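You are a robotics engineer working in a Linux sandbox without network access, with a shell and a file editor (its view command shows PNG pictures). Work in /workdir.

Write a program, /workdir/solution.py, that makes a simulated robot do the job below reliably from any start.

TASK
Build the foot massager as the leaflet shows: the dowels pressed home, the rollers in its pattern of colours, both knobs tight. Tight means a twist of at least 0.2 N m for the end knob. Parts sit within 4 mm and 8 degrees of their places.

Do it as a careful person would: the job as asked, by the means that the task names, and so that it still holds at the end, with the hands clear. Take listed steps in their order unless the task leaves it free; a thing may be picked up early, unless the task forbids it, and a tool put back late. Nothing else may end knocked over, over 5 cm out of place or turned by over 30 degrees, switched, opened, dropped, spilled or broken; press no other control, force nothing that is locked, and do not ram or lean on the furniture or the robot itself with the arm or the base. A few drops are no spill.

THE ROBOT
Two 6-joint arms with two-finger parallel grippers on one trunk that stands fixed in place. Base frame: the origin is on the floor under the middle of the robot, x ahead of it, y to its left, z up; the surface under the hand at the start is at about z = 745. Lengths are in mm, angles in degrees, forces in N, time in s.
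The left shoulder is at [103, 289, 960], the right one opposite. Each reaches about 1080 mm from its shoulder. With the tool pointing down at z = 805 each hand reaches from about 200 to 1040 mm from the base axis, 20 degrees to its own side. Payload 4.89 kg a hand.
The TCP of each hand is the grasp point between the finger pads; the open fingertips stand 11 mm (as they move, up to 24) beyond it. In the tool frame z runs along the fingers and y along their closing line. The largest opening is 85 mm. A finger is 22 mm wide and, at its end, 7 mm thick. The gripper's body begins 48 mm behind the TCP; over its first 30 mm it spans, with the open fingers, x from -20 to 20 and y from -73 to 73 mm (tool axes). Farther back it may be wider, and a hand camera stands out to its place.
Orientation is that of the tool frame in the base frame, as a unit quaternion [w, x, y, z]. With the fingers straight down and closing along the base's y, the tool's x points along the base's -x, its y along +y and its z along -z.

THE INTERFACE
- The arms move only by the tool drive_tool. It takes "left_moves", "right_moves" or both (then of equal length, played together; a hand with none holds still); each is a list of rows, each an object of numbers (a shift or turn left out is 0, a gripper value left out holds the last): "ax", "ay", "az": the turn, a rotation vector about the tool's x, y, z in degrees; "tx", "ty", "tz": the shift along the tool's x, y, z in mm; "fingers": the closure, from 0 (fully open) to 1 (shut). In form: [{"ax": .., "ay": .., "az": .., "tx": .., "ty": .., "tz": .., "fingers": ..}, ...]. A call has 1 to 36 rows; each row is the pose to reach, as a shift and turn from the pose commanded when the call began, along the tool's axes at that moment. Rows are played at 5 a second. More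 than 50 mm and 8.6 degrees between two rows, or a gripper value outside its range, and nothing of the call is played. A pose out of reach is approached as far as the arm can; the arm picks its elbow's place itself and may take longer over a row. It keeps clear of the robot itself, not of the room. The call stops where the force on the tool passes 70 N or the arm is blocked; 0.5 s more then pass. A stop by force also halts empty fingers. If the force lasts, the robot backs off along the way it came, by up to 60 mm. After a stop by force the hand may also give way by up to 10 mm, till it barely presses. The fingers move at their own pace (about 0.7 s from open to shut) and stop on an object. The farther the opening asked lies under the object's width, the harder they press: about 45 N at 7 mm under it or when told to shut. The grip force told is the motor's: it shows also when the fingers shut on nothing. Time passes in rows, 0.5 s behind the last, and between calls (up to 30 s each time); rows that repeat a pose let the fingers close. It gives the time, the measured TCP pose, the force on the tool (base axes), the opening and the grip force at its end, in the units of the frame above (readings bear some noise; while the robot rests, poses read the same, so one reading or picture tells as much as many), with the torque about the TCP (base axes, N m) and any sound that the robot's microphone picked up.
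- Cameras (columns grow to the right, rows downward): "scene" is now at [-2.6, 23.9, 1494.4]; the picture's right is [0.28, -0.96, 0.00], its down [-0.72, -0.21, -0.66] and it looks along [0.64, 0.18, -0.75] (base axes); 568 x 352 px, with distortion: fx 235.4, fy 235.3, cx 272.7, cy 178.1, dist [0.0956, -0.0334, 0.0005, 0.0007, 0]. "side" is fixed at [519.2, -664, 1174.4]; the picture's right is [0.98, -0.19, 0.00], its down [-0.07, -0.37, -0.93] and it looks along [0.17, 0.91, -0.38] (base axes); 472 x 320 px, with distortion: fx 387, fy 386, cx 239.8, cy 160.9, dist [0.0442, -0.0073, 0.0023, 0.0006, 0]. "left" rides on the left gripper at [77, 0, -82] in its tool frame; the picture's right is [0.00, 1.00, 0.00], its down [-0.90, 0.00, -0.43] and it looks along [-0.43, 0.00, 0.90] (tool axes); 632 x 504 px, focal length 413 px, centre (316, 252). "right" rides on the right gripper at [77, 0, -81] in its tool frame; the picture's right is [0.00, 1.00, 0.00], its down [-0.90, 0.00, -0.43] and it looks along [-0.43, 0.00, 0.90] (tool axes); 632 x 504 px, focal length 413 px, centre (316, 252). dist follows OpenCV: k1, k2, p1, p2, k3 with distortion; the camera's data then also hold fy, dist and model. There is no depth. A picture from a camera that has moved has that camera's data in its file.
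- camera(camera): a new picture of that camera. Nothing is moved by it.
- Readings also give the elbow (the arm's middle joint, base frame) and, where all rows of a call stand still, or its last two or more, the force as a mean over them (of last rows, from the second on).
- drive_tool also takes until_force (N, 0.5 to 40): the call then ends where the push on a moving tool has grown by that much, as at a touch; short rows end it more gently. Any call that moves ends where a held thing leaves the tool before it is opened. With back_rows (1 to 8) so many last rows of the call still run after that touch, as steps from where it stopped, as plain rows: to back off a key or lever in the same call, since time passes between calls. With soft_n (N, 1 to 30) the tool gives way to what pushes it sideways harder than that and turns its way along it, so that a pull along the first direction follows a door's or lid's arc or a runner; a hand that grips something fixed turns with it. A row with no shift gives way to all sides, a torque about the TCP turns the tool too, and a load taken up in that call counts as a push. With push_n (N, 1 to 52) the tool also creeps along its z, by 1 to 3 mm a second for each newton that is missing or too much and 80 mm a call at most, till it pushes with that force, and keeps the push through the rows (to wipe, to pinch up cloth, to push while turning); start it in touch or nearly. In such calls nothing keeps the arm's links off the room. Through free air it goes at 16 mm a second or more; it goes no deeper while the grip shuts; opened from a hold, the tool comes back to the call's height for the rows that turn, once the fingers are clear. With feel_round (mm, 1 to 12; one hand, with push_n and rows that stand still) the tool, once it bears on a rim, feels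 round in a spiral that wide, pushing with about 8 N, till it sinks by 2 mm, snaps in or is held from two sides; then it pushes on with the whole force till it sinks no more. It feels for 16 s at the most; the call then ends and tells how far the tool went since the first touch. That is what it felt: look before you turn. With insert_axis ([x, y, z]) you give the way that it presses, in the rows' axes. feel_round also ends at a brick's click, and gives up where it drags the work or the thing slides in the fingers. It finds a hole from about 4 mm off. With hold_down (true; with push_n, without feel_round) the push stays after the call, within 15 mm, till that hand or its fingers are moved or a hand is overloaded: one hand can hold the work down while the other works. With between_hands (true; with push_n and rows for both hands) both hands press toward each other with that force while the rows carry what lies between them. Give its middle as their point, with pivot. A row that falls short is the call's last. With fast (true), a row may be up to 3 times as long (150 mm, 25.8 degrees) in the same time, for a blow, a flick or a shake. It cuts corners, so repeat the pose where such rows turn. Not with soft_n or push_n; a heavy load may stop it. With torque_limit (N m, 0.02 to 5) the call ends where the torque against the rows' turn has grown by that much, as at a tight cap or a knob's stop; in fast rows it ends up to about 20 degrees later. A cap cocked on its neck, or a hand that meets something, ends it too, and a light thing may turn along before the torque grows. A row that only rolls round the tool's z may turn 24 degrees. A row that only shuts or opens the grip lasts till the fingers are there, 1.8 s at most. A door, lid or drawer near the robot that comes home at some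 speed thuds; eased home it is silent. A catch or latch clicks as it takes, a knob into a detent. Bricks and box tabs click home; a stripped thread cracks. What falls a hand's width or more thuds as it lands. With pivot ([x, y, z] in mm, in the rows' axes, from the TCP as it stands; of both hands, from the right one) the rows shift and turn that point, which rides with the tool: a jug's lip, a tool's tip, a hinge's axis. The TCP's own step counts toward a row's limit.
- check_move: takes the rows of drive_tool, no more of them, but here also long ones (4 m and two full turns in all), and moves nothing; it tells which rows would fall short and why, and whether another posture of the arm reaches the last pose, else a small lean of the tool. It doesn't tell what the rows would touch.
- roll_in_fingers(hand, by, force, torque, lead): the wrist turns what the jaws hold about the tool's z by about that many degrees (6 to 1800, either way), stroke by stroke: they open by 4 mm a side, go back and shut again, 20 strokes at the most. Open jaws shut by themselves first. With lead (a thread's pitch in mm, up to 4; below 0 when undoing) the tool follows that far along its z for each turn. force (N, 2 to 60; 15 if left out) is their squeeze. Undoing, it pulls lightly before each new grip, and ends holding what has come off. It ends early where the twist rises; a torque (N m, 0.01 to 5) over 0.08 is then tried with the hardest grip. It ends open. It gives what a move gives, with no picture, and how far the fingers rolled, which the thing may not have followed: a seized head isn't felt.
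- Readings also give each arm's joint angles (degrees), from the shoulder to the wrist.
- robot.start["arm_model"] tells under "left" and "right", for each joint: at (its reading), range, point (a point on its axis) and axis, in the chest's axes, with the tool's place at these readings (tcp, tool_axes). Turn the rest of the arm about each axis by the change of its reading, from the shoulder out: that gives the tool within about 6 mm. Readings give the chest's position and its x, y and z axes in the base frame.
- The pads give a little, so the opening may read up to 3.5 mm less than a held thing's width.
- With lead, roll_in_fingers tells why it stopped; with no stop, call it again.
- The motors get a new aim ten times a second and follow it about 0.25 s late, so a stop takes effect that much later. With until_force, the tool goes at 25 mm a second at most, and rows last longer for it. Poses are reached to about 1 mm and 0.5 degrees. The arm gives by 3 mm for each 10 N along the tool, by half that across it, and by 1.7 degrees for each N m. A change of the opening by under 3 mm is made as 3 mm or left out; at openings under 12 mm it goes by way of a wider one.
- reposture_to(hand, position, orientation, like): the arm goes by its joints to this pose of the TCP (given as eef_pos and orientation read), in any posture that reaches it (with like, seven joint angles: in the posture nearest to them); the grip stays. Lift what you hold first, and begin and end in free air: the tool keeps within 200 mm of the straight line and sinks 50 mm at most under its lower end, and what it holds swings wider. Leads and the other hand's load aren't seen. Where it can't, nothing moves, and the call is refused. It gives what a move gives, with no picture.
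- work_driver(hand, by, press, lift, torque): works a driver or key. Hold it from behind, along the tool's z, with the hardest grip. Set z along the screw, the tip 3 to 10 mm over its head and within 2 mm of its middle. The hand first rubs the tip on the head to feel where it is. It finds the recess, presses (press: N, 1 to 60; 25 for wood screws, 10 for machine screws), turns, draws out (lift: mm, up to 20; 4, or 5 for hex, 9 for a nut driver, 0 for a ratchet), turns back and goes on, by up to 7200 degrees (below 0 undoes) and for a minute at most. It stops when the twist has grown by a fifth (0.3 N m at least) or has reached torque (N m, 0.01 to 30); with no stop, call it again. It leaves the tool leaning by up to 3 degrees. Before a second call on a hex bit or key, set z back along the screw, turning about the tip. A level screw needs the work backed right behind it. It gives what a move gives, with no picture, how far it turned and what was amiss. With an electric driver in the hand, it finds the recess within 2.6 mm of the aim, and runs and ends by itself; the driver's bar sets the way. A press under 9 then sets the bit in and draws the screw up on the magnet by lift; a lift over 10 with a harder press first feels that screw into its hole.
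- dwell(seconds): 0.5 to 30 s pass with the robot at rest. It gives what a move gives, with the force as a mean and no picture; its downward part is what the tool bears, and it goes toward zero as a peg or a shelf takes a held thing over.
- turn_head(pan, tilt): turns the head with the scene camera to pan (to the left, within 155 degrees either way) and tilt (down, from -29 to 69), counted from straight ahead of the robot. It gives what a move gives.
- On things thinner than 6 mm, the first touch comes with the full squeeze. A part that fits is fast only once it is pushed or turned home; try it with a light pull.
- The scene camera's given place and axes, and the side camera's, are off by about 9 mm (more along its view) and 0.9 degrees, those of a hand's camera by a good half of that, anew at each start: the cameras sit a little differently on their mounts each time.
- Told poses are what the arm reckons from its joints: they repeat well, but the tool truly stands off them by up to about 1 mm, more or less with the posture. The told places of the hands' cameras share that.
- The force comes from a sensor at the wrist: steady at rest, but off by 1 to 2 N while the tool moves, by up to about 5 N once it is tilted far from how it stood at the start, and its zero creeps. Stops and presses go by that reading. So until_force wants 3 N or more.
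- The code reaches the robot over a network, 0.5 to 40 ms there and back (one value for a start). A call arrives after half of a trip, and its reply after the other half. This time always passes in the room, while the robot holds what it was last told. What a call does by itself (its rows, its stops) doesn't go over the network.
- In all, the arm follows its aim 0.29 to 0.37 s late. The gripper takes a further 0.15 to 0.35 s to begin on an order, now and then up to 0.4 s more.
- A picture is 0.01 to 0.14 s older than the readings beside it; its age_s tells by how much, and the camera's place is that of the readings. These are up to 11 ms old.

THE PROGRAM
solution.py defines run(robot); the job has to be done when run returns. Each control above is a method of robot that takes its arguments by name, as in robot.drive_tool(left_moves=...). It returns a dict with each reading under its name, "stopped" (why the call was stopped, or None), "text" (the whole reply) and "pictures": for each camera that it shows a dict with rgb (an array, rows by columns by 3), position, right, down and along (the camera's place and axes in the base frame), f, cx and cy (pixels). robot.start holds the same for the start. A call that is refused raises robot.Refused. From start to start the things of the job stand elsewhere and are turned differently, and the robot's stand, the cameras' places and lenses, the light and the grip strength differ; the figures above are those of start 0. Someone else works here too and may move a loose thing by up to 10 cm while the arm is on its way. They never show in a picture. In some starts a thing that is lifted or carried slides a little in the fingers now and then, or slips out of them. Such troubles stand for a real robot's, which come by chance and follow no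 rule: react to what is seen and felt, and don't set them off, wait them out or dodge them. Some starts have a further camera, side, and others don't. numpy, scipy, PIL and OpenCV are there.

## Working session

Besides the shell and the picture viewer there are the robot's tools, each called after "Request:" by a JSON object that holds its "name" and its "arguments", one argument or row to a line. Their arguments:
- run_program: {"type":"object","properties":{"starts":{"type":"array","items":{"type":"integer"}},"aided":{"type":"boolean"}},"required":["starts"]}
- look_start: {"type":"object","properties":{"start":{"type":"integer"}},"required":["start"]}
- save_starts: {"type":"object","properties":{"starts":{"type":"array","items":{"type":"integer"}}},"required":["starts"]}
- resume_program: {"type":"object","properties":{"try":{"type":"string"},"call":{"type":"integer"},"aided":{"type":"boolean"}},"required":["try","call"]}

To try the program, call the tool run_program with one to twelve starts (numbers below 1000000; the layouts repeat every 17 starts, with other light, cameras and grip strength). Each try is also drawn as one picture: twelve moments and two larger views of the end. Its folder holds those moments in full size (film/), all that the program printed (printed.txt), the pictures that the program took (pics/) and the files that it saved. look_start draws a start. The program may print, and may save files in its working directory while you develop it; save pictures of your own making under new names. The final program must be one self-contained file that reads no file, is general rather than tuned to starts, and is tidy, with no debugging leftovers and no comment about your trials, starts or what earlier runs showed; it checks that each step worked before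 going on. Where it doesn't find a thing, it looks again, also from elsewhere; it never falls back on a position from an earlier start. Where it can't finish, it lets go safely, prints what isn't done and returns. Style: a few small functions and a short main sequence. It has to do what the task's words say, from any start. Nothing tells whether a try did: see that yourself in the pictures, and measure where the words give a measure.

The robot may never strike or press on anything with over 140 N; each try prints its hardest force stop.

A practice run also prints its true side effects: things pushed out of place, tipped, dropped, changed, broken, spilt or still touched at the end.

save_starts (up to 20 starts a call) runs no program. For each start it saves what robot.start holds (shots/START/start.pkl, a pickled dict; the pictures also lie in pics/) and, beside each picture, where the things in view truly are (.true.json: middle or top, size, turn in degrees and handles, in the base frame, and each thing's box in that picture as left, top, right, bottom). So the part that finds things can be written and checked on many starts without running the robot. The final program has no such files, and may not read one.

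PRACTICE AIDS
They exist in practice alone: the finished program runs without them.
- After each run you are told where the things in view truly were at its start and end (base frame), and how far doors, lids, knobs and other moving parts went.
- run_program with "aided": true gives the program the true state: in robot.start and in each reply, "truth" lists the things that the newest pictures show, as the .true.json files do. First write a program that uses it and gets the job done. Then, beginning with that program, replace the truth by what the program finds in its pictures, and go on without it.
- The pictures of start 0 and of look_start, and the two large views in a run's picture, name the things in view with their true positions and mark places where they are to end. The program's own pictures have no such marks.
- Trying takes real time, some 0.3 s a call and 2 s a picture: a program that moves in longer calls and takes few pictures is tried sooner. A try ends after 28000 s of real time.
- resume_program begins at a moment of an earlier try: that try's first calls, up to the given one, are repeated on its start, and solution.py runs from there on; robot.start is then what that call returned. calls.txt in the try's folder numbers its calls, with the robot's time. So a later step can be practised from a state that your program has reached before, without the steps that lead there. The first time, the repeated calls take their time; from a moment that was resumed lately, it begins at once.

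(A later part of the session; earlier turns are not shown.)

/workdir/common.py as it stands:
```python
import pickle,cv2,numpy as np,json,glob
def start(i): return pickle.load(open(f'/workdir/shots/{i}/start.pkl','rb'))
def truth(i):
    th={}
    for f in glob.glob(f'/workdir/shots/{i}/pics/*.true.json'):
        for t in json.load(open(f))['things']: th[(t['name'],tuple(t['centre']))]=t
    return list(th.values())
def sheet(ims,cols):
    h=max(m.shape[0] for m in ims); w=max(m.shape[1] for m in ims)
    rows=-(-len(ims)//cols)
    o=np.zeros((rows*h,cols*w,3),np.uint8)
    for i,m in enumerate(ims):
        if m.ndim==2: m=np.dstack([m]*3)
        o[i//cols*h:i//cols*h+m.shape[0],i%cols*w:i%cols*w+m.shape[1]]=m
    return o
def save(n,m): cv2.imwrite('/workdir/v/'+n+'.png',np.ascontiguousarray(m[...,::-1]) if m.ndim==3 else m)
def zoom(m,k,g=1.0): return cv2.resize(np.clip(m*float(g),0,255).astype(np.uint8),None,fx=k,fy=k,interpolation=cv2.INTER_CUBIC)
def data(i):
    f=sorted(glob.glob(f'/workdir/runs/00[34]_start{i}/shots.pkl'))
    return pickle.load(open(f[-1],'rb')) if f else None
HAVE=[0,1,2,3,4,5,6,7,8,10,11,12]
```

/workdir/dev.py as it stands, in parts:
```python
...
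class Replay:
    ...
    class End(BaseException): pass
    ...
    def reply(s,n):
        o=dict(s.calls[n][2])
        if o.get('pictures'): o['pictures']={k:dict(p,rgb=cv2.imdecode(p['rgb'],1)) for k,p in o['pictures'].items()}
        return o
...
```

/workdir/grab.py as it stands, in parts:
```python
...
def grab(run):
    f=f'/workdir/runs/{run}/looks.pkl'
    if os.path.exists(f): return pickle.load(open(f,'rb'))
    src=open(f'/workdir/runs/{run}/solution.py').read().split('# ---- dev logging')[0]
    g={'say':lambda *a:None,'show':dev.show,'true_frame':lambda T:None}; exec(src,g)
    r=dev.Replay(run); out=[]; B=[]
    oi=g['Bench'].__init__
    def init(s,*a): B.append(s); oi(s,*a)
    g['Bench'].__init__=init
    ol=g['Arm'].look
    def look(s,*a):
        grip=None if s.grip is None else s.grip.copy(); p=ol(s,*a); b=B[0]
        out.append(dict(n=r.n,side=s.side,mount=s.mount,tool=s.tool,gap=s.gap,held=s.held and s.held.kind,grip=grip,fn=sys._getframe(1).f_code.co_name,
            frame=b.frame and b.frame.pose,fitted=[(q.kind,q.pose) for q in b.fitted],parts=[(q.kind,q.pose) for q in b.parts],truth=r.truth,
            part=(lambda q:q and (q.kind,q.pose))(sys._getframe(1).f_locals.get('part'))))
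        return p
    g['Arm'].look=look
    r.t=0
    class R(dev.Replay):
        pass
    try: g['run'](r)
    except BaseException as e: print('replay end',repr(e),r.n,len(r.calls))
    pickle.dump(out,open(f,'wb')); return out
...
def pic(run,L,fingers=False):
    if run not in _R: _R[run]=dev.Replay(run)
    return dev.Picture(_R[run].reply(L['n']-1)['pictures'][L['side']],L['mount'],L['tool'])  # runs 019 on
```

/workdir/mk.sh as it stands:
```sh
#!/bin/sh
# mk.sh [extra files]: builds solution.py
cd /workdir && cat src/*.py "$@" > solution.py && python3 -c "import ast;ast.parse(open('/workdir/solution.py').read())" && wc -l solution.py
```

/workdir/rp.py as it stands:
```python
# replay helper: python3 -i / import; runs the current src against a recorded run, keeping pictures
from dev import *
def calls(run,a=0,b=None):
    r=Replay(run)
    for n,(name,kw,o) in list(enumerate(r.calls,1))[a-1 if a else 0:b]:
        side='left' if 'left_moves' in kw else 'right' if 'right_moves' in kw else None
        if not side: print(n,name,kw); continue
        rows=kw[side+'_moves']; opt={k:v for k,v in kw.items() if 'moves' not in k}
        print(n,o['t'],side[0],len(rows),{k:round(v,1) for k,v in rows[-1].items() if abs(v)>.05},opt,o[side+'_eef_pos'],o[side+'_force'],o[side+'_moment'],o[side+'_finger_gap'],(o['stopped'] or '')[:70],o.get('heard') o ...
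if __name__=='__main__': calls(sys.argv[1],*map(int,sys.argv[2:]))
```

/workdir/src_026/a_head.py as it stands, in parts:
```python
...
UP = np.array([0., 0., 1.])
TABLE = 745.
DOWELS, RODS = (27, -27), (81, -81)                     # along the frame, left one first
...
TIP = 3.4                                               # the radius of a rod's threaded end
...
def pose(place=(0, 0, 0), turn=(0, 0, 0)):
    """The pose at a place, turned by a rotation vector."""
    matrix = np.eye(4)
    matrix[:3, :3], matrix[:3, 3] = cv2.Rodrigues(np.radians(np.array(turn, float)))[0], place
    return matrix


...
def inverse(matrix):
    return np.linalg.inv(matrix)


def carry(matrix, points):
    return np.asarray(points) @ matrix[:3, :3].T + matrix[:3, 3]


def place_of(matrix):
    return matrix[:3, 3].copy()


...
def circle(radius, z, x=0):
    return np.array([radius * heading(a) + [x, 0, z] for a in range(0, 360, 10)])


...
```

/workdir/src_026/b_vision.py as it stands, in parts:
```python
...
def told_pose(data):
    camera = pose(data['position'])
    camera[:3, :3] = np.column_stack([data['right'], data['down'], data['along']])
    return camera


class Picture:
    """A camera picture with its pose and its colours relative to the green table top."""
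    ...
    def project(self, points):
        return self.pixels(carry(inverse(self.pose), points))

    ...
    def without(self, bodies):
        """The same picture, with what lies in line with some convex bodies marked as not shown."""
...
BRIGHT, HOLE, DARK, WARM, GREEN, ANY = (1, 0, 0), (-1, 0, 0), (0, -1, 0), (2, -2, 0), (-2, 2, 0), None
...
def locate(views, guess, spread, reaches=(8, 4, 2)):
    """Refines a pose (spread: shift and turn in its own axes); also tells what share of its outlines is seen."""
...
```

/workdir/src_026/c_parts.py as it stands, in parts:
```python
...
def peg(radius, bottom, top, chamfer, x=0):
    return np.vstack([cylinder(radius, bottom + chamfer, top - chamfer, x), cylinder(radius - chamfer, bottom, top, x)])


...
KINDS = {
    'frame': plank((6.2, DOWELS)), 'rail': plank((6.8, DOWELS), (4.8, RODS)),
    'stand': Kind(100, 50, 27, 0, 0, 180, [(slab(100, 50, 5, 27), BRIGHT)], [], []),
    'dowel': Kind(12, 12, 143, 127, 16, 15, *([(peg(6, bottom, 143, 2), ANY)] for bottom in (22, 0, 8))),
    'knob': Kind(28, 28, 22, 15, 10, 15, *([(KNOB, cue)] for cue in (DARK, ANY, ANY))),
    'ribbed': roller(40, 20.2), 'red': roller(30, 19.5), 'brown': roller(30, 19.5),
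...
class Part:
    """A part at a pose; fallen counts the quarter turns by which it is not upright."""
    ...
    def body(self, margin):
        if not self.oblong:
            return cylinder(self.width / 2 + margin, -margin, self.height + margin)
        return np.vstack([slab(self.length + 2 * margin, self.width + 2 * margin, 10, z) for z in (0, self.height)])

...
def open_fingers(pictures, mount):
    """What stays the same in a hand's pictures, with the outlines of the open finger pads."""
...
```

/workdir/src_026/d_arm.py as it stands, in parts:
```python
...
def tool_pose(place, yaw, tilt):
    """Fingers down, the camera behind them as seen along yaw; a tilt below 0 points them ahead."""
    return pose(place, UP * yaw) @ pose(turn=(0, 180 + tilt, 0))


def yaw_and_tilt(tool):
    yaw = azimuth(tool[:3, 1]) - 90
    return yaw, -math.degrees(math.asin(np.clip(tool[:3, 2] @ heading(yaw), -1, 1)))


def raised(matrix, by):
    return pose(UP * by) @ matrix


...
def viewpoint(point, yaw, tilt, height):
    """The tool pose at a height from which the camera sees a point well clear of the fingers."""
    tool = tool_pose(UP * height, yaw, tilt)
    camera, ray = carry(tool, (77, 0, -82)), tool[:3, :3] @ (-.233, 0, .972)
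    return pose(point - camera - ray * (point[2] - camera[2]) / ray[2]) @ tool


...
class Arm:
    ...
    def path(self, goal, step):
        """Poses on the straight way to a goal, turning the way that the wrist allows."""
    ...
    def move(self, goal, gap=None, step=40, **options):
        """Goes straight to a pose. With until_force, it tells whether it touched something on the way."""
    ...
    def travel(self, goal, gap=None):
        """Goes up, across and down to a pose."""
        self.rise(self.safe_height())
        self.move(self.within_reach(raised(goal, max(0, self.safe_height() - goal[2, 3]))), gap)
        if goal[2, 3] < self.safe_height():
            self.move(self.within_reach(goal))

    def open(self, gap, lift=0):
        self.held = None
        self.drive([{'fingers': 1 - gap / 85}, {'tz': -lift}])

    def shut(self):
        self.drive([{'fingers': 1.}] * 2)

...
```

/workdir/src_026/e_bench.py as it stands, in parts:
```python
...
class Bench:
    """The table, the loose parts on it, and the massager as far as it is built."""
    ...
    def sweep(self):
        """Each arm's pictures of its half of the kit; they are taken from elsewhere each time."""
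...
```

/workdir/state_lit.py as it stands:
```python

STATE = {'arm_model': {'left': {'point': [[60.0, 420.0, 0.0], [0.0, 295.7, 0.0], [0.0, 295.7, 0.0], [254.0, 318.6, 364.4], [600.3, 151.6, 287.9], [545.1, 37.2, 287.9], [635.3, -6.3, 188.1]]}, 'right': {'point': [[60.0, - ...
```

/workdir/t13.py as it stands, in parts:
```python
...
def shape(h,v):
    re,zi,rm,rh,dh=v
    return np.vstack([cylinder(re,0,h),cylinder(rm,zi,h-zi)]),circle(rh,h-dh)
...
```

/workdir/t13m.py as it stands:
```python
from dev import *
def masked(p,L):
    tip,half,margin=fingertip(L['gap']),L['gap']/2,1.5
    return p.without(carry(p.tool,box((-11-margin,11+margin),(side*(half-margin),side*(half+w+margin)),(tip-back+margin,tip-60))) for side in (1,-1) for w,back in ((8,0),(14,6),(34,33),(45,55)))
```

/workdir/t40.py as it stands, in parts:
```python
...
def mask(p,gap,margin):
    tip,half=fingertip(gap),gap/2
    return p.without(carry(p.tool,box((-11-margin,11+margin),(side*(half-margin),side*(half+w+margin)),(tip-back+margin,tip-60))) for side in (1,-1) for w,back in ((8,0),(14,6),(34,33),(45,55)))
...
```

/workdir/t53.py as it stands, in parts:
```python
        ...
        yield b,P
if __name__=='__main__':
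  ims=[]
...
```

```bash
cd /workdir && sed -n '/STEP brown/,$p' runs/028_start47/log.txt | cut -c1-130 | head -42; grep "70 N" runs/028_start47/log.txt | cut -c1-150
```

```text
STEP brown [27.  0. 16.] call 98 t 173.7
 cost [ 0. 25.]
 pick brown [638.11  50.71 745.  ] left [-15.  -0.]
  seen 0.85 [-0.23  0.33  0.  ]
  gap 37.5 [-0.2 -0.2  0.3 -0.   0.1  0.1]
  grip brown 0.83 [ 0.5  0.  -0.3  0.   0.5  0. ]
  frame 0.77 [0.5 0.7 1.5 0. ] truth None
 put [-44.  -0.] at [711.71 201.12 831.7 ]
  try False [-0.  -0.3 -3.7 -0.  -0.   0. ] z 83.0 [ 0.1 -0.3 -0.1]
  frame 0.79 [-0.  -0.5 -0.8  0.1] truth None
  on 0.85 [-0.2  0.1  0.1  0.   0.  -0. ]
STEP red [-27.   0.  16.] call 118 t 206.9
 cost [ 0. 25.]
 pick red [582.04 232.64 745.  ] left [ 0. -0.]
  seen 0.88 [0.24 0.39 0.  ]
  gap 37.5 [ 0.7  0.1 -0.1  0.2 -0.1 -0.5]
  grip red 0.87 [ 0.3  0.1 -0.4  0.1 -0.1 -0. ]
  frame 0.73 [-0.1  0.2  0.8 -0. ] truth None
 put [-44.  -0.] at [712.88 146.99 831.69]
  try True [ 0.5  0.3 62.4  0.5  0.2 -0. ] z 149.1 [-0.1 -0.5  1.2]
  grip red 0.87 [ 0.3  0.1 -0.5  0.1 -0.4 -0. ]
  try True [ 0.7 -0.4 62.3  0.2  0.2 -0. ] z 149.0 [0.1 0.3 1. ]
  grip red 0.89 [ 0.3  0.1 -0.4  0.1 -0.4 -0. ]
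  try True [-0.1  0.5 62.3  0.3 -0.2 -0. ] z 149.0 [-0.2  0.   0.8]
  grip red 0.85 [ 0.2  0.1 -0.3  0.2 -0.5 -0. ]
  try True [ 0.4  0.5 62.7  0.4 -0.2  0.5] z 149.4 [-0.2 -0.8  1.2]
  grip red 0.86 [ 0.3  0.1 -0.4  0.2 -0.8 -0. ]
  try True [ 0.3  0.9 62.4  0.2  0.1 -0.1] z 149.1 [-0.4 -0.2  1.3]
  grip red 0.85 [ 0.2  0.1 -0.3  0.2 -0.8 -0. ]
  try True [ 0.7  0.4 62.3  0.5 -0.1 -0.1] z 149.0 [-0.5 -1.1  1.3]
  grip red 0.89 [ 0.2  0.1 -0.2  0.2 -0.9 -0. ]
  try True [ 0.6  0.6 62.4 -0.   0.1 -0.1] z 149.1 [-0.2 -0.3  1.4]
  grip red 0.86 [ 0.2  0.1 -0.2  0.2 -1.1 -0. ]
SETBACK 162 a red part would not go on
  grip red 0.82 [ 0.3  0.2 -0.3  0.2 -0.8 -0. ]
  grip red 0.81 [ 0.3  0.2 -0.4  0.2 -1.2 -0. ]
  grip red 0.85 [ 0.1  0.1 -0.1  0.1 -1.2 -0. ]
  grip red 0.81 [ 0.1  0.1 -0.2  0.1 -1.1 -0. ]
  grip red 0.81 [ 0.3  0.1 -0.3  0.1 -1.2 -0. ]
  grip red 0.85 [ 0.3  0.2 -0.3  0.2 -1.  -0.1]
  planks [(array([875.99, 386.65, 745.25]), np.float64(0.29)), (array([712.02, 173.3 , 746.  ]), np.float64(0.74))]
  survey {'rail': 1, 'stand': 1, 'ribbed': 6, 'red': 3, 'brown': 3, 'knob': 2}
   ! 97 172 drive_tool snap stopped in row 4 (left hand): the force on the tool passed its limit at 70 N (the readings are from after the stop); the
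```

```bash
cd /workdir && sed -n '/STEP dowel \[-27/,/STEP brown/p' runs/028_start47/log.txt | cut -c1-130 | tail -14; python3 rp.py 028_start47 92 97 | cut -c1-200; python3 - <<'E'
from dev import *
r=Replay('028_start47')
cams=[n for n,c in enumerate(r.calls,1) if c[0]=='camera']
print([n for n in cams if 85<n<140])
E
```

```text
  gap 11.9 [-0.5 -0.4  0.2  0.1  0.3 -0.2]
  grip dowel 0.86 [ 0.   0.3  0.  -0.1  0.5 -0. ]
  frame 0.88 [ 0.3 -0.1  0.4 -0.2] truth None
 put [46. -7.] at [713.43 146.58 752.72]
  gauge -0.8 [-1.1 -0.6 12.8]
  grip dowel 0.87 [ 0.   0.3  0.8 -0.2  0.9 -0. ]
  try True [ 0.8 -0.3  3.8  0.1 -0.3  0. ] z 11.5 [-0.2  0.3 10.8]
  try True [ 0.9 -0.   1.9  0.  -0.2  0. ] z 9.6 [-0.4 -0.9 19.5]
  frame 0.8 [ 0.   0.2 -1.5  0. ] truth None
  on 0.87 [-0.3  0.1  0.1  0.   0.1  0. ]
  touch [ 0.37 -0.01  4.7 ] [ 0.1 -0.5  0.7]
   ! 97 172 drive_tool snap stopped in row 4 (left hand): the force on the tool passed its limit at 70 N (the readings are from af
  press [ 2.47 -1.01  0.4 ] [-0.5  0.5  2.5] snap
STEP brown [27.  0. 16.] call 98 t 173.7
92 160.7 r 23 {'tx': 696.0, 'ty': -125.6, 'tz': -522.0, 'ax': 3.2, 'ay': 6.4, 'az': 55.8} {} [296.7, -461.0, 1421.1] [0.1, 0.8, -0.4] [-0.1, 0.05, 0.01] 85.3  
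93 165.2 l 19 {'tx': -355.2, 'ty': -381.4, 'tz': 436.9, 'ax': -0.2, 'ay': 0.2, 'az': 54.0} {} [712.4, 147.9, 983.4] [-0.5, -0.5, -0.2] [0.08, -0.06, 0.01] 0.0  
94 166.5 l 3 {'tx': -1.7, 'ty': -0.1, 'tz': 45.2, 'ax': -0.3, 'ay': -0.2, 'az': 0.3} {} [713.6, 147.2, 937.9] [-0.1, 0.0, 0.0] [0.01, -0.01, 0.03] 0.0  
95 168.8 l 10 {'tx': -0.2, 'ty': -0.9, 'tz': 24.7, 'ax': 0.5, 'ay': -0.1, 'az': -0.1} {'until_force': 5} [713.6, 146.6, 922.9] [0.1, -0.5, 0.7] [0.06, 0.0, 0.01] 0.0 stopped in row 9 (left hand): the 
96 171.1 l 8 {} {'push_n': 25} [714.8, 145.5, 922.9] [-1.2, 0.2, 25.4] [0.08, 0.03, 0.0] 0.0  
97 172.4 l 8 {} {'push_n': 50} [715.7, 145.6, 918.6] [-0.5, 0.5, 2.5] [0.0, -0.04, 0.0] 0.0 stopped in row 4 (left hand): the force on the tool passed its limit a snap
[91, 101, 107, 118, 121, 127, 132, 136]
```

```bash
cd /workdir && python3 - <<'E'
from dev import *
r=Replay('028_start47'); ims=[]
for n in (91,118,127):
    p=list(r.reply(n-1)['pictures'].values())[0]; ims.append(zoom(p['rgb'],1,1.5))
f=sorted(glob.glob('runs/028_start47/film/*'));print(f[-4:])
m=cv2.imread(f[-1])[...,::-1]; print(m.shape); ims.append(cv2.resize(m,(632,int(632*m.shape[0]/m.shape[1]))))
save('a',sheet(ims,2))
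E
```

```text
['runs/028_start47/film/08_350s.png', 'runs/028_start47/film/09_434s.png', 'runs/028_start47/film/10_596s.png', 'runs/028_start47/film/11_697s.png']
(400, 640, 3)
```

View /workdir/v/a.png

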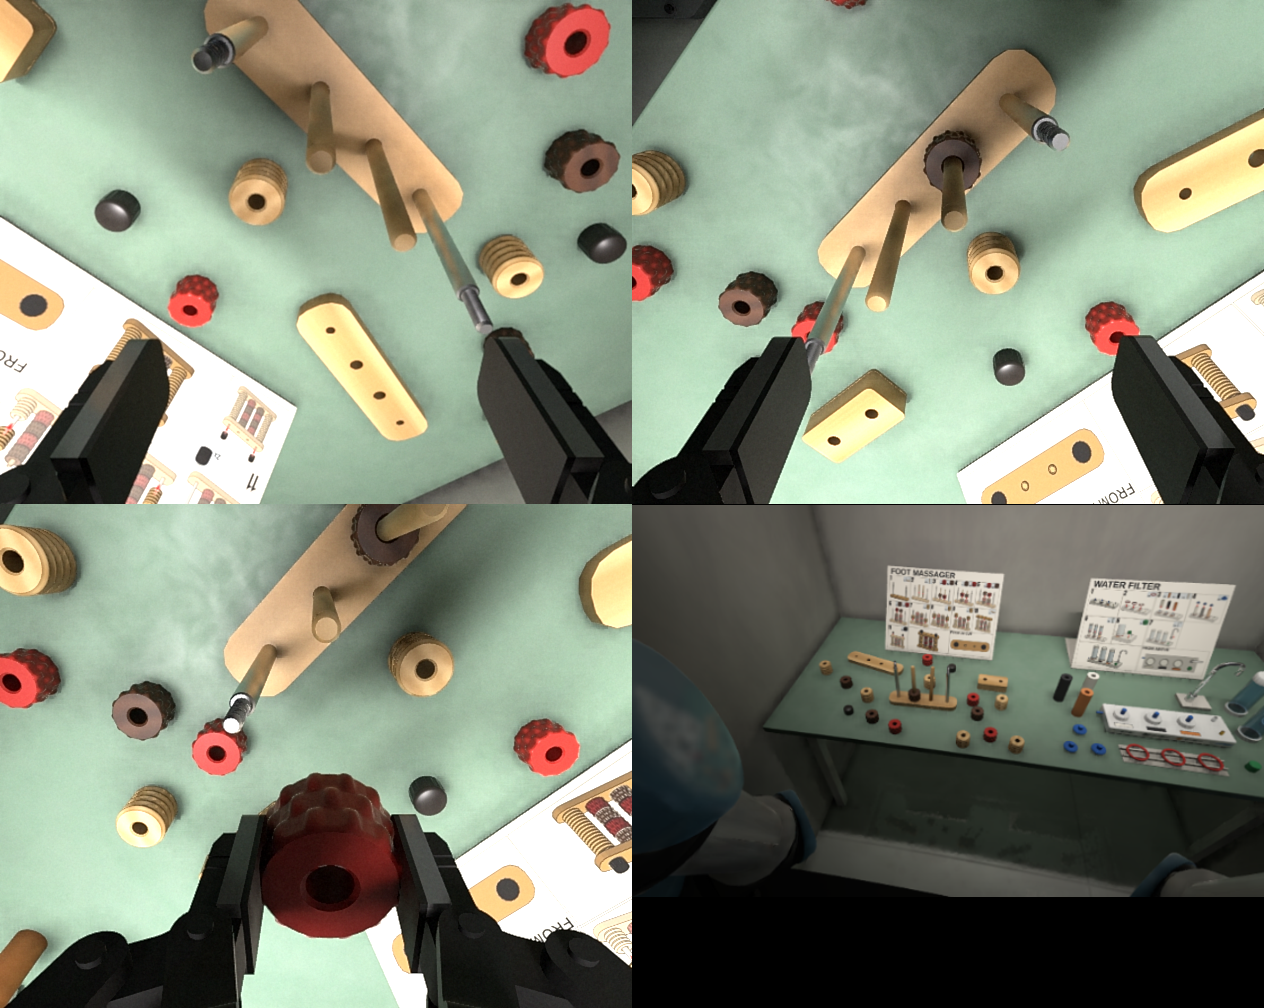

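```bash
cd /workdir && cat > t62.py <<'E'
from dev import *
from grab import grab,pic
from t40 import mask
import grab as G
run=sys.argv[1]; nmax=int(sys.argv[2])
# stop the replay early
class Stop(dev.Replay if False else Replay): pass
import dev
old=dev.Replay.__getattr__
def ga(s,name):
    f=old(s,name)
    def call(**kw):
        if s.n>nmax: raise s.End('enough')
        return f(**kw)
    return call
dev.Replay.__getattr__=ga
Ls=grab(run); import os; os.remove(f'runs/{run}/looks.pkl')
for L in Ls:
    if L['frame'] is None or L['fn'] not in('aim','view') or L['n']<30: continue
    p=mask(pic(run,L),L['gap'],1.5)
    if L['held']: p=p.without([carry(L['tool']@L['grip'],Part(L['held'],pose()).body(2))])
    out=[]
    for x in DOWELS:
        if not any(k=='dowel' and q[0,3]==x for k,q in L['fitted']): continue
        g=L['frame']@pose((x,0,16))
        f,s=locate([(p,[(peg(6,1,134,1.5),ANY),(circle(4,134),BRIGHT)])],g,(1,1,0,2,2,0),(12,6,3,2))
        out+=[x,(carry(inverse(g)@f,UP*134)-UP*134).round(1)[:2],place_of(inverse(g)@f).round(1)[:2],round(s,2)]
    print(L['n'],L['fn'],L['held'],*out)
E
time python3 t62.py 028_start47 215 2>&1 | tail -14
```

```text
127 aim red 27 [ 7.2 -1.5] [ 1.2 -0.2] 0.72 -27 [-2.3 -2. ] [0.3 0.4] 0.85
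165 view red 27 [-0.  0.] [-0.  0.] 0.0 -27 [-0.  0.] [-0.  0.] 0.0
167 view red 27 [-2.5 -0.2] [-1.1  0.2] 0.71 -27 [-0.4  0.6] [-0.5  1. ] 0.86
169 view red 27 [0.1 1.9] [0.1 0.1] 0.66 -27 [-3.3 -4.1] [-0.1  0.3] 0.9
171 view red 27 [ 1.1 -0.9] [ 0.1 -0.1] 0.2 -27 [-0.  0.] [-0.  0.] 0.0
173 view red 27 [-0.  0.] [-0.  0.] 0.0 -27 [-0.  0.] [-0.  0.] 0.0
175 view red 27 [-0.  0.] [-0.  0.] 0.0 -27 [-0.  0.] [-0.  0.] 0.0
178 view None 27 [ 0.1 -0.6] [ 0.2 -0. ] 0.75 -27 [-0.  0.] [-0.  0.] 0.0
180 view None 27 [-0.7  0.6] [-0.6 -0.5] 0.73 -27 [-4.4 -5.6] [-1.1 -0.4] 0.98
182 view None 27 [-0.3  0.1] [-0.4 -0.4] 0.8 -27 [-3.9 -5.6] [-0.4  0. ] 0.96
184 view None 27 [0.1 0.4] [-0.5 -0.4] 0.69 -27 [-3.5 -5.5] [-0.3 -0.6] 0.86
186 view None 27 [1.4 0.9] [ 0.1 -0.5] 0.64 -27 [-3.9 -5. ] [-0.9 -0.4] 0.88
188 view None 27 [-0.  0.] [-0.  0.] 0.0 -27 [-0.  0.] [-0.  0.] 0.0
191 aim red 27 [ 3.7 -1.9] [ 0.5 -0.2] 0.58 -27 [-0.5 -3. ] [0.7 0.1] 0.52
real	0m22.340s
user	0m21.350s
sys	0m0.607s
```

```bash
cd /workdir && python3 - <<'E'
import pickle,numpy as np,dev
r=dev.Replay('028_start47')
st=dict(arm_model={k:{'point':np.array(v['point']).tolist()} for k,v in r.start['arm_model'].items()})
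open('/workdir/state_lit.py','w').write('\nSTATE = '+repr(st)+'\n')
E
cat > exp13.py <<'E'

def begin(robot):
    start = dict(robot.start); start['arm_model'] = STATE['arm_model']
    start['pictures'] = {s: robot.camera(camera=s)['pictures'][s] for s in ('left', 'right')}
    robot.start = start
def tell(robot, tag):
    o = robot.camera(camera='scene')
    print(tag, [(t['name'][-6:], t['centre'], t['tilt'], t['foot_top_z']) for t in o['truth'] if 'dowel' in t['name'] and 'stand' not in t['name'] or 'frame' in t['name']])
def run(robot):
    begin(robot); arm = Arm(robot, 'left'); tell(robot, 'after press')
    arm.move(raised(arm.tool, 40)); tell(robot, 'lifted')
    yaw = yaw_and_tilt(arm.tool)[0]
    for yaw in (-40, 50):
        tool = tool_pose((713.3, 146.3, TABLE + 150), yaw, 0)
        arm.move(raised(tool, 60), 36); arm.move(tool, until_force=6); arm.shut(); print(arm.gap, arm.force); tell(robot, 'gripped')
        arm.open(36); arm.move(raised(tool, 60)); tell(robot, 'let go')
E
./mk.sh state_lit.py exp13.py devlog.py
```

```text
1232 solution.py
```

Request:
{"name": "resume_program", "arguments": {
  "try": "runs/028_start47",
  "call": 97,
  "aided": true
}}

```text
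start 47: the program ran to its end; ended at 195 s after 19 calls; force stops 1, the hardest at 70 N; side effects: none; picture: runs/029_start47/film.png
truly, at the start (base frame, mm): massager frame middle [713.0, 173.0, 827.0], turned -89.0 degrees; ribbed roller middle [795.0, 165.0, 765.0], turned -146.0 degrees; ribbed roller middle [808.0, 546.0, 765.0], turned 25.0 degrees; ribbed roller middle [571.0, -127.0, 765.0], turned 27.0 degrees; brown studded roller middle [751.0, 450.0, 760.0], turned 3.0 degrees; red studded roller middle [582.0, 233.0, 760.0], turned -76.0 degrees; brown studded roller middle [677.0, -9.0, 760.0], turned -75.0 degrees; red studded roller middle [599.0, -53.0, 760.0], turned -62.0 degrees; red studded roller middle [738.0, 9.0, 760.0], turned -5.0 degrees; brown studded roller middle [638.0, 51.0, 760.0], turned -89.0 degrees; red studded roller middle [921.0, 196.0, 760.0], turned 158.0 degrees; brown studded roller middle [611.0, 314.0, 760.0], turned 101.0 degrees; ribbed roller middle [696.0, 357.0, 765.0], turned -142.0 degrees; ribbed roller middle [735.0, -82.0, 765.0], turned -157.0 degrees; ribbed roller middle [565.0, 25.0, 765.0], turned 15.0 degrees; side rail middle [877.0, 386.0, 753.0], turned 76.0 degrees
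truly, at the end (base frame, mm): massager frame middle [713.0, 173.0, 827.0], turned -89.0 degrees; ribbed roller middle [795.0, 165.0, 765.0], turned -146.0 degrees; ribbed roller middle [808.0, 546.0, 765.0], turned 25.0 degrees; ribbed roller middle [571.0, -127.0, 765.0], turned 27.0 degrees; brown studded roller middle [751.0, 450.0, 760.0], turned 3.0 degrees; red studded roller middle [582.0, 233.0, 760.0], turned -76.0 degrees; brown studded roller middle [677.0, -9.0, 760.0], turned -75.0 degrees; red studded roller middle [599.0, -53.0, 760.0], turned -62.0 degrees; red studded roller middle [738.0, 9.0, 760.0], turned -5.0 degrees; brown studded roller middle [638.0, 51.0, 760.0], turned -89.0 degrees; red studded roller middle [921.0, 196.0, 760.0], turned 158.0 degrees; brown studded roller middle [611.0, 314.0, 760.0], turned 101.0 degrees; ribbed roller middle [696.0, 357.0, 765.0], turned -142.0 degrees; ribbed roller middle [735.0, -82.0, 765.0], turned -157.0 degrees; ribbed roller middle [565.0, 25.0, 765.0], turned 15.0 degrees; side rail middle [877.0, 386.0, 753.0], turned 76.0 degrees
after press [(' frame', [713.0, 173.0, 827.0], 0, [745.0, 909.0])]
lifted [(' frame', [713.0, 173.0, 827.0], 0, [745.0, 909.0])]
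11.9 [-0.1  0.   0.1]
gripped [(' frame', [713.0, 173.0, 827.0], 0, [745.0, 909.0])]
let go [(' frame', [713.0, 173.0, 827.0], 0, [745.0, 909.0])]
11.9 [ 0.1 -0.4  0.1]
gripped [(' frame', [713.0, 173.0, 827.0], 0, [745.0, 909.0])]
let go [(' frame', [713.0, 173.0, 827.0], 0, [745.0, 909.0])]
```

```bash
cd /workdir && cat > mkstate.py <<'E'
# mkstate.py RUN NMAX: state_lit.py with arm model, mounts, frame and fitted parts as they were by call NMAX
import pickle,numpy as np,dev,sys,os
from grab import grab
def looks(run,nmax):
    old=dev.Replay.__getattr__
    def ga(s,name):
        f=old(s,name)
        def call(**kw):
            if s.n>nmax: raise s.End('enough')
            return f(**kw)
        return call
    f=f'/workdir/runs/{run}/looks.pkl'; had=os.path.exists(f)
    dev.Replay.__getattr__=ga; Ls=grab(run); dev.Replay.__getattr__=old
    if not had: os.remove(f)
    return [L for L in Ls if L['n']<=nmax]
if __name__=='__main__':
    run,nmax=sys.argv[1],int(sys.argv[2]); Ls=looks(run,nmax); r=dev.Replay(run)
    st=dict(arm_model={k:{'point':np.array(v['point']).tolist()} for k,v in r.start['arm_model'].items()},
        mounts={L['side']:L['mount'].tolist() for L in Ls},frame=Ls[-1]['frame'].tolist())
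    open('/workdir/state_lit.py','w').write('\nSTATE = '+repr(st)+'\n')
E
python3 mkstate.py 028_start47 119
cat > exp13.py <<'E'

def begin(robot):
    start = dict(robot.start); start['arm_model'] = STATE['arm_model']
    start['pictures'] = {s: robot.camera(camera=s)['pictures'][s] for s in ('left', 'right')}
    robot.start = start
    arm = Arm(robot, 'left'); arm.mount, arm.mount_error = np.array(STATE['mounts']['left']), 1.5
    return arm
FRAME = np.array(STATE['frame'])
def lean(arm, tag):
    P = []
    for yaw in (-40, 40):
        arm.travel(viewpoint(carry(FRAME, (0, 0, 110)), yaw, 0, TABLE + 240), 85); P.append(arm.look())
    out = []
    for x in DOWELS:
        g = FRAME @ pose((x, 0, 16))
        f, s = locate([(p, [(peg(6, 1, 134, 1.5), ANY), (circle(4, 134), BRIGHT)]) for p in P], g, (1, 1, 0, 2, 2, 0), (12, 6, 3, 2))
        out += [(carry(inverse(g) @ f, UP * 134) - UP * 134).round(1)[:2], place_of(inverse(g) @ f).round(1)[:2], round(s, 2)]
    print(tag, *out)
def run(robot):
    arm = begin(robot); arm.move(raised(arm.tool, 40)); lean(arm, 'after press')
    for yaw in (-40, 50):
        tool = tool_pose(carry(FRAME, (-27, 0, 150)), yaw, 0)
        arm.travel(raised(tool, 60), 36); arm.move(tool, until_force=6); arm.shut(); print(arm.gap, arm.force)
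        arm.open(36); lean(arm, 'pinched')
    for yaw, d in ((0, 8), (0, -8)):
        tool = tool_pose(carry(FRAME, (-27, 0, 150)), yaw, 0)
        arm.travel(raised(tool, 60), 36); arm.move(tool, until_force=6); arm.shut()
        for k in (1, 2, 3, 4):
            arm.move(pose(FRAME[:3, 0] * d * k / 4) @ tool); print(arm.force, end=' ')
        arm.open(36); lean(arm, 'bent %d' % d)
E
./mk.sh state_lit.py exp13.py devlog.py
```

```text
replay end End('enough') 120 509
1246 solution.py
```

Request:
{"name": "resume_program", "arguments": {
  "try": "runs/028_start47",
  "call": 97
}}

```text
start 47: the program ran to its end; ended at 257 s after 56 calls; force stops 1, the hardest at 70 N; side effects: none; picture: runs/030_start47/film.png
truly, at the start (base frame, mm): massager frame middle [713.0, 173.0, 827.0], turned -89.0 degrees; ribbed roller middle [795.0, 165.0, 765.0], turned -146.0 degrees; ribbed roller middle [808.0, 546.0, 765.0], turned 25.0 degrees; ribbed roller middle [571.0, -127.0, 765.0], turned 27.0 degrees; brown studded roller middle [751.0, 450.0, 760.0], turned 3.0 degrees; red studded roller middle [582.0, 233.0, 760.0], turned -76.0 degrees; brown studded roller middle [677.0, -9.0, 760.0], turned -75.0 degrees; red studded roller middle [599.0, -53.0, 760.0], turned -62.0 degrees; red studded roller middle [738.0, 9.0, 760.0], turned -5.0 degrees; brown studded roller middle [638.0, 51.0, 760.0], turned -89.0 degrees; red studded roller middle [921.0, 196.0, 760.0], turned 158.0 degrees; brown studded roller middle [611.0, 314.0, 760.0], turned 101.0 degrees; ribbed roller middle [696.0, 357.0, 765.0], turned -142.0 degrees; ribbed roller middle [735.0, -82.0, 765.0], turned -157.0 degrees; ribbed roller middle [565.0,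 25.0, 765.0], turned 15.0 degrees; side rail middle [877.0, 386.0, 753.0], turned 76.0 degrees
truly, at the end (base frame, mm): massager frame middle [712.0, 167.0, 827.0], turned -90.0 degrees; ribbed roller middle [795.0, 165.0, 765.0], turned -146.0 degrees; ribbed roller middle [808.0, 546.0, 765.0], turned 25.0 degrees; ribbed roller middle [571.0, -127.0, 765.0], turned 27.0 degrees; brown studded roller middle [751.0, 450.0, 760.0], turned 3.0 degrees; red studded roller middle [582.0, 233.0, 760.0], turned -76.0 degrees; brown studded roller middle [677.0, -9.0, 760.0], turned -75.0 degrees; red studded roller middle [599.0, -53.0, 760.0], turned -62.0 degrees; red studded roller middle [738.0, 9.0, 760.0], turned -5.0 degrees; brown studded roller middle [638.0, 51.0, 760.0], turned -89.0 degrees; red studded roller middle [921.0, 196.0, 760.0], turned 158.0 degrees; brown studded roller middle [611.0, 314.0, 760.0], turned 101.0 degrees; ribbed roller middle [696.0, 357.0, 765.0], turned -142.0 degrees; ribbed roller middle [735.0, -82.0, 765.0], turned -157.0 degrees; ribbed roller middle [565.0, 25.0, 765.0], turned 15.0 degrees; side rail middle [877.0, 386.0, 753.0], turned 76.0 degrees
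after press [-1.6 -1.4] [-0.2 -0.9] 0.78 [-2.  -2.1] [-0.3 -0.6] 0.61
11.9 [-0.6  0.2  0.2]
pinched [-1.7 -1.3] [-0.1 -1.2] 0.73 [-1.7 -2.4] [-0.2 -0.5] 0.59
11.9 [ 0.  -0.5  0. ]
pinched [-1.5 -1.4] [-0.  -1.4] 0.68 [-0.3 -0.5] [-0.1 -0.9] 0.54
[-0.2 -3.   2.4] [ 0.4 -3.   1.9] [ 0.1 -3.8  4. ] [-1.5 -3.9  5.1] bent 8 [ 5.2 -1.4] [0.9 1.4] 0.56 [ 3.1 -6.1] [ 3.7 -2.3] 0.32
[0.1 0.9 0.5] [0.3 2.8 2.1] [-0.8  2.5  2. ] [0.9 2.4 2.1] bent -8 [0.3 1.3] [-1. -0.] 0.07 [-0.   5.1] [-1.6  1.6] 0.31
```

```bash
cd /workdir && cat > t63.py <<'E'
from dev import *
from grab import pic
from mkstate import looks
run=sys.argv[1]; ns=list(map(int,sys.argv[2:])); Ls=looks(run,max(ns)+8); ims=[]
for i,L in enumerate(Ls):
    if L['n'] in ns:
        p=pic(run,L); F=Ls[i+1]['frame']
        o=[(peg(6,16,150,1.5,x),ANY) for x in DOWELS]+[(peg(6,16,138,1.5,x),ANY) for x in RODS]+[(peg(TIP,138,164,.5,x),ANY) for x in RODS]+KINDS['frame'].outlines[:1]
        im=zoom(p.data['rgb'],2,1.3)
        for b,c in o: cv2.polylines(im,[cv2.convexHull(((p.project(carry(F,b))+.5)*32).astype('i4'))],True,(255,255,0),1,cv2.LINE_AA,4)
        c=(p.project(carry(F,(-27,0,100)))*2).astype(int); x0,y0=np.clip(c[0]-250,0,1264-500),np.clip(c[1]-250,0,1008-500)
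        ims.append(im[y0:y0+500,x0:x0+500])
save('a',sheet(ims,2))
E
python3 t63.py 028_start47 101 118 127 182
```

```text
Setback: a red part would not go on
replay end End('enough') 191 509
```

View /workdir/v/a.png

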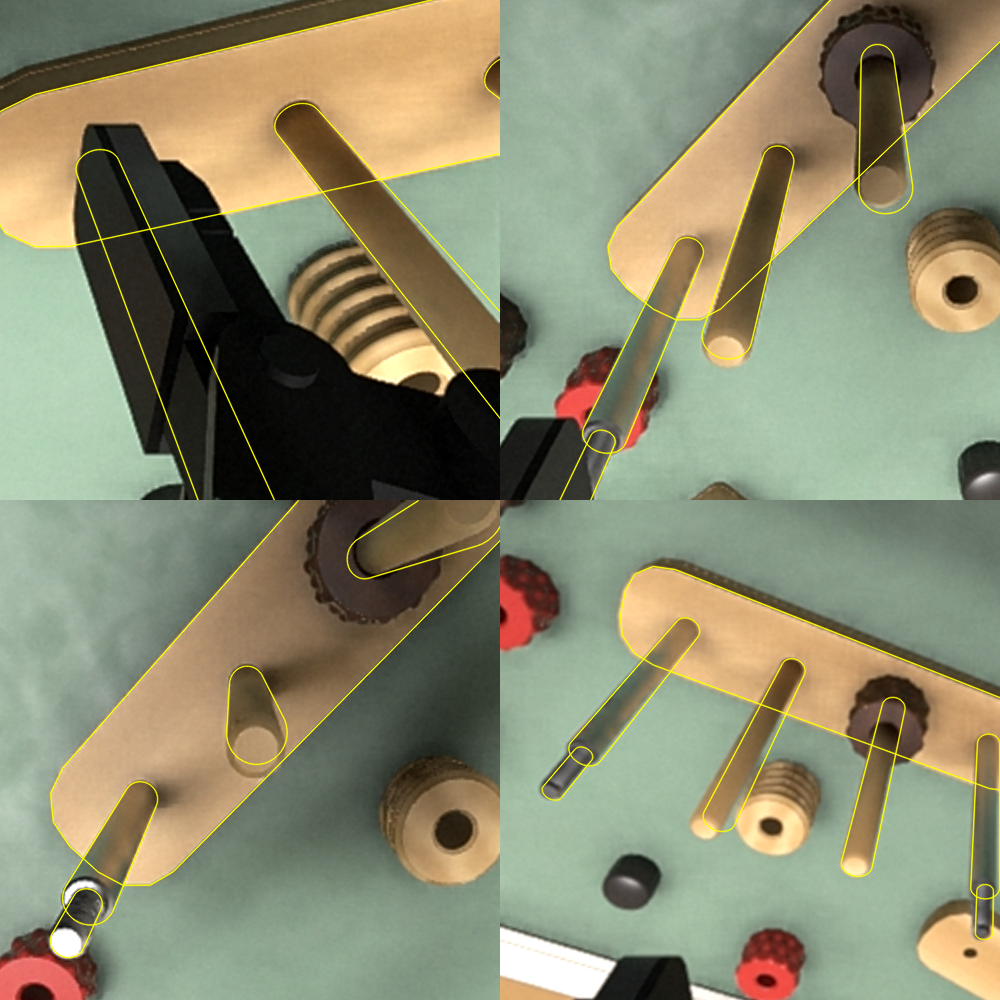

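```bash
cd /workdir
cat > t64.py <<'E'
from dev import *
ims=[]
for a in sys.argv[1:]:
    run,x,y=a.split(','); r=Replay(run); P=np.array([float(x),float(y),765]); best=[]
    for n in range(len(r.calls)-1,len(r.calls)-70,-1):
        if r.calls[n][0]=='camera':
            d=list(r.reply(n)['pictures'].values())[0]; p=Picture(d,told_pose(d)); u=p.project(P)
            best.append((np.linalg.norm(u-(316,170)),n,u,d['rgb']))
    _,n,u,rgb=min(best,key=lambda b:b[0]); im=zoom(rgb,1,1.3); cv2.circle(im,tuple(u.astype(int)),45,(255,255,0),1); ims.append(im[:400]); print(run,n+1)
save('a',sheet(ims,2))
E
python3 t64.py 028_start41,934,93 028_start44,804,537 028_start45,751,136 028_start48,669,-345; grep -A12 "SETBACK 137" runs/028_start48/log.txt | cut -c1-150;  grep -B3 -m2 "SETBACK.*blocked" runs/028_start44/log.txt | cut -c1-150
```

```text
028_start41 482
028_start44 512
028_start45 568
028_start48 329
SETBACK 137 a red part slipped out of the fingers
   ! 138 222 drive_tool thud 
  planks [(array([799.18, 110.09, 744.42]), np.float64(0.33)), (array([683.22, 103.54, 744.55]), np.float64(0.88))]
  survey {'rail': 1, 'stand': 1, 'ribbed': 6, 'brown': 3, 'red': 3, 'knob': 2}
  frame 0.77 [-0.1  0.2  1.1  0.1] truth None
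  on 0.32 [-0.8  1.8 -0.3  0.   0.  -0. ]
 cost [ 0. 20.]
 pick red [596.9 290.8 745. ] left [ 0. -0.]
  seen 0.77 [-0.49  0.45  0.  ]
  gap 38.9 [ 0.2  0.2 -0.3 -0.   0.2  0.1]
  grip red 0.86 [ 0.8 -0.1 -0.9 -0.1 -0.  -0. ]
  frame 0.81 [ 0.2  0.3 -0.7  0.1] truth None
 put [-49.  -0.] at [684.63 130.57 830.92]
 pick ribbed [804.24 537.8  745.  ] left [-52.  50.]
   ! 437 799 drive_tool None stopped in row 6 (left hand): the arm was blocked (forearm on something outside); the commanded pose is now the measured
   ! leant/reach 437 the left forearm leant on something, up to 41 N 
SETBACK 437 the left arm did not get where it should: stopped in row 6 (left hand): the arm was blocked (forearm on something outside); the commanded 
   ! leant/reach 438 the left forearm leant on something, up to 19 N 
   ! 439 802 drive_tool None stopped in row 2 (left hand): the arm was blocked (forearm on something outside); the commanded pose is now the measured
   ! leant/reach 439 the left forearm leant on something, up to 18 N 
SETBACK 439 the left arm did not get where it should: stopped in row 2 (left hand): the arm was blocked (forearm on something outside); the commanded 
```

View /workdir/v/a.png

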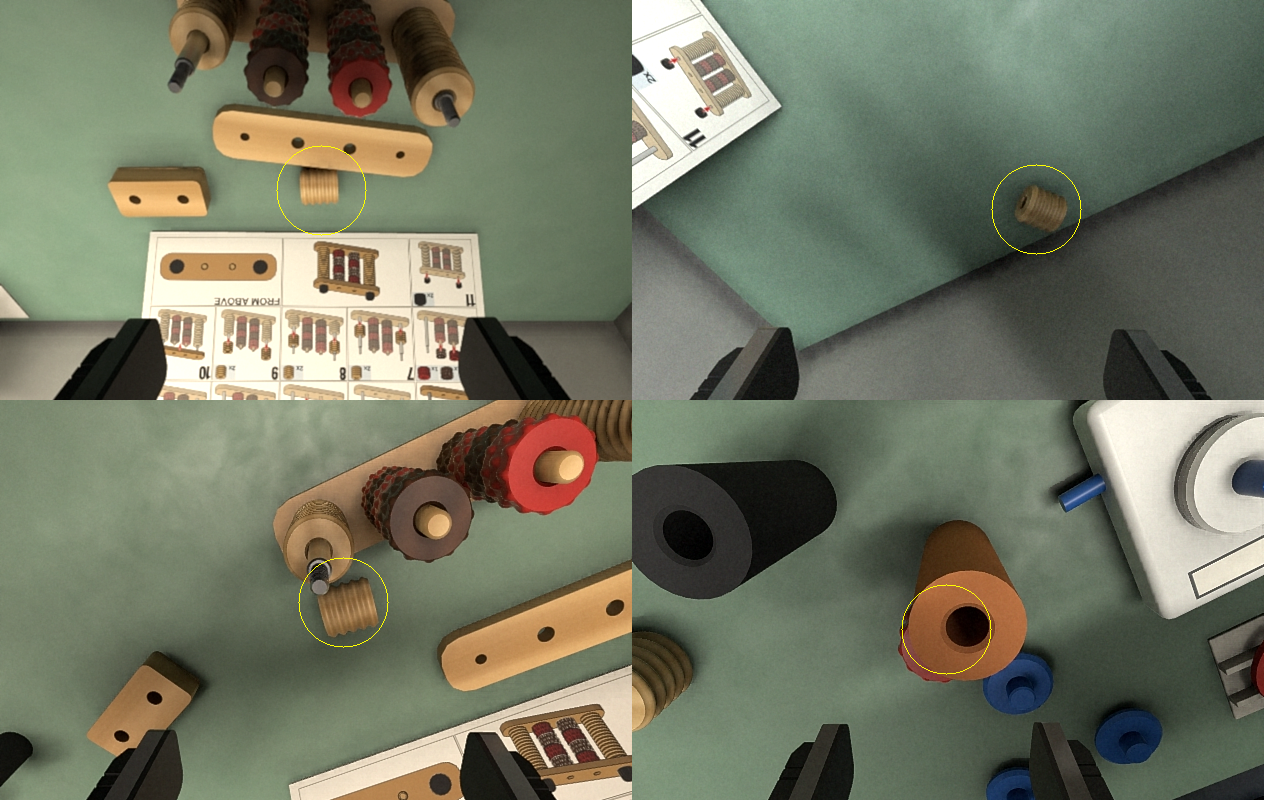

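```bash
cd /workdir && sed -n '/SETBACK 137/,$p' runs/028_start48/log.txt | grep -A40 -m1 "STEP red \[27.  0. 106\|STEP red \[ 27.   0. 106" | cut -c1-120 | head -24; python3 rp.py 028_start44 434 437 | cut -c1-170; python3 - <<'E'
from dev import *
r=Replay('028_start44')
for n in (434,435,436): o=r.calls[n][2]; print(o.get('left_elbow'),o.get('left_joint angles'))
print({k:np.round(v,2).tolist() for k,v in r.start['arm_model']['left'].items()})
print(Bench(r).table.round(2)[:2])
E
grep -n "def " lib0.py
```

```text
STEP red [ 27.   0. 106.] call 237 t 387.7
 cost [inf  1.]
 relay 3.4625622789489676 inf 1.4114238186381212
SETBACK 237 no red part could be reached
  planks [(array([798.23, 110.1 , 744.63]), np.float64(0.34)), (array([682.72, 103.63, 744.75]), np.float64(0.86))]
  survey {'rail': 1, 'stand': 1, 'ribbed': 6, 'brown': 1, 'red': 1, 'knob': 2}
  frame 0.74 [-0.1  0.2  0.6  0.3] truth None
  on 0.13 [-0.1  0.5 -0.2  0.   0.  -0. ]
 cost [27.  0.]
 pick red [ 668.18 -345.38  745.  ] right [-210.   -0.]
  unseen 0.31
SETBACK 267 a red part was no longer in its place
  planks [(array([799.73, 110.57, 743.8 ]), np.float64(0.37)), (array([683.44, 103.67, 744.21]), np.float64(0.86))]
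  survey {'rail': 1, 'stand': 1, 'ribbed': 6, 'brown': 1, 'red': 1, 'knob': 2}
  frame 0.63 [-0.7 -0.1  0.9  0.2] truth None
  on 0.18 [0.6 0.2 0.2 0.  0.  0. ]
 cost [inf  6.]
 relay 7.168848678872179 inf 3.876434599968121
SETBACK 297 no red part could be reached
  planks [(array([798.79, 110.13, 743.53]), np.float64(0.34)), (array([682.74, 103.82, 744.36]), np.float64(0.85))]
  survey {'rail': 1, 'stand': 1, 'ribbed': 6, 'brown': 1, 'red': 1, 'knob': 2}
  frame 0.74 [0.5 0.1 0.9 0.1] truth None
  on 0.2 [ 0.4  0.1 -0.1  0.   0.   0. ]
 cost [28.  8.]
434 792.0 r 2 {'tx': -4.5, 'ty': -0.2, 'tz': 0.1, 'ax': 0.2, 'ay': 6.7, 'az': -0.1} {} [729.4, 192.4, 985.4] [-0.4, 1.0, -0.3] [-0.11, -0.07, 0.0] 85.2  
435 camera {'camera': 'right'}
436 797.7 r 24 {'tx': 536.0, 'ty': 251.9, 'tz': -673.2, 'ax': 15.8, 'ay': 17.0, 'az': 84.1} {} [294.2, -460.5, 1417.9] [-0.2, 0.9, -0.5] [-0.13, -0.02, 0.02] 85.2  
437 799.4 l 18 {'tx': -517.1, 'ty': -23.1, 'tz': 437.5, 'ax': -27.0, 'ay': 45.3, 'az': 58.4} {} [406.2, 473.9, 1326.3] [0.4, 0.6, 0.5] [-0.06, 0.03, 0.0] 55.2 stopped in 
None None
[-45.1, 308.1, 1357.0] [-44.3, -21.1, 0.0, 60.4, 39.6, 89.7, -34.2]
[6.0, 384.0, 1380.0] [-27.4, -8.8, 0.0, 68.1, 50.1, 95.5, -30.4]
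4:def wrap(a): return (a+180)%360-180
5:def heading(a): return np.array([math.cos(math.radians(a)),math.sin(math.radians(a)),0.])
6:def azimuth(v): return math.degrees(math.atan2(v[1],v[0]))
7:def quat_R(q): return Rot.from_quat([q[1],q[2],q[3],q[0]]).as_matrix()
8:def tool_R(yaw,tilt=0):
11:    def __init__(s,robot,side):
17:    def read(s,o):
20:    def ik(s,p,R):
26:    def ok(s,p,yaw,tilt=0):
28:    def rows(s,poses,f=None):
36:    def go(s,p,yaw=None,tilt=None,f=None,step=40,hold=1,**kw):
50:    def aim(s,target,yaw,tilt,dist,off=25.5):
53:    def snap(s):Traceback (most recent call last):
  File "<stdin>", line 4, in <module>
    return _wrapfunc(a, 'round', decimals=decimals, out=out)
    return _wrapit(obj, method, *args, **kwds)
    result = getattr(arr, method)(*args, **kwds)
numpy._core._exceptions._UFuncOutputCastingError: Cannot cast ufunc 'multiply' output from dtype('float64') to dtype('bool') with casting rule 'same_kind'
```

```bash
cd /workdir
cat > t65.py <<'E'
from dev import *
import dev
def first(run):
    r=Replay(run); b=Bench(r); return b,b.sweep()
if __name__=='__main__':
    b,V=first(sys.argv[1]); ims=[]
    for a in b.arms:
        p,pads=open_fingers(V[a],a.mount)
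        im=zoom(p.data['rgb'],1,1.6)
        for body,c in pads: cv2.polylines(im,[cv2.convexHull((p.project(body)).astype('i4'))],True,(255,255,0),1)
        im[p.shown==0]//=2; ims.append(im[200:])
        print(a.side,len(V[a]))
    ims+=[zoom(p.data['rgb'],1,1.3)[200:] for p in V[b.arms[1]][:4]]
    save('a',sheet(ims,2))
E
python3 t65.py 028_start52
```

```text
left 6
right 6
```

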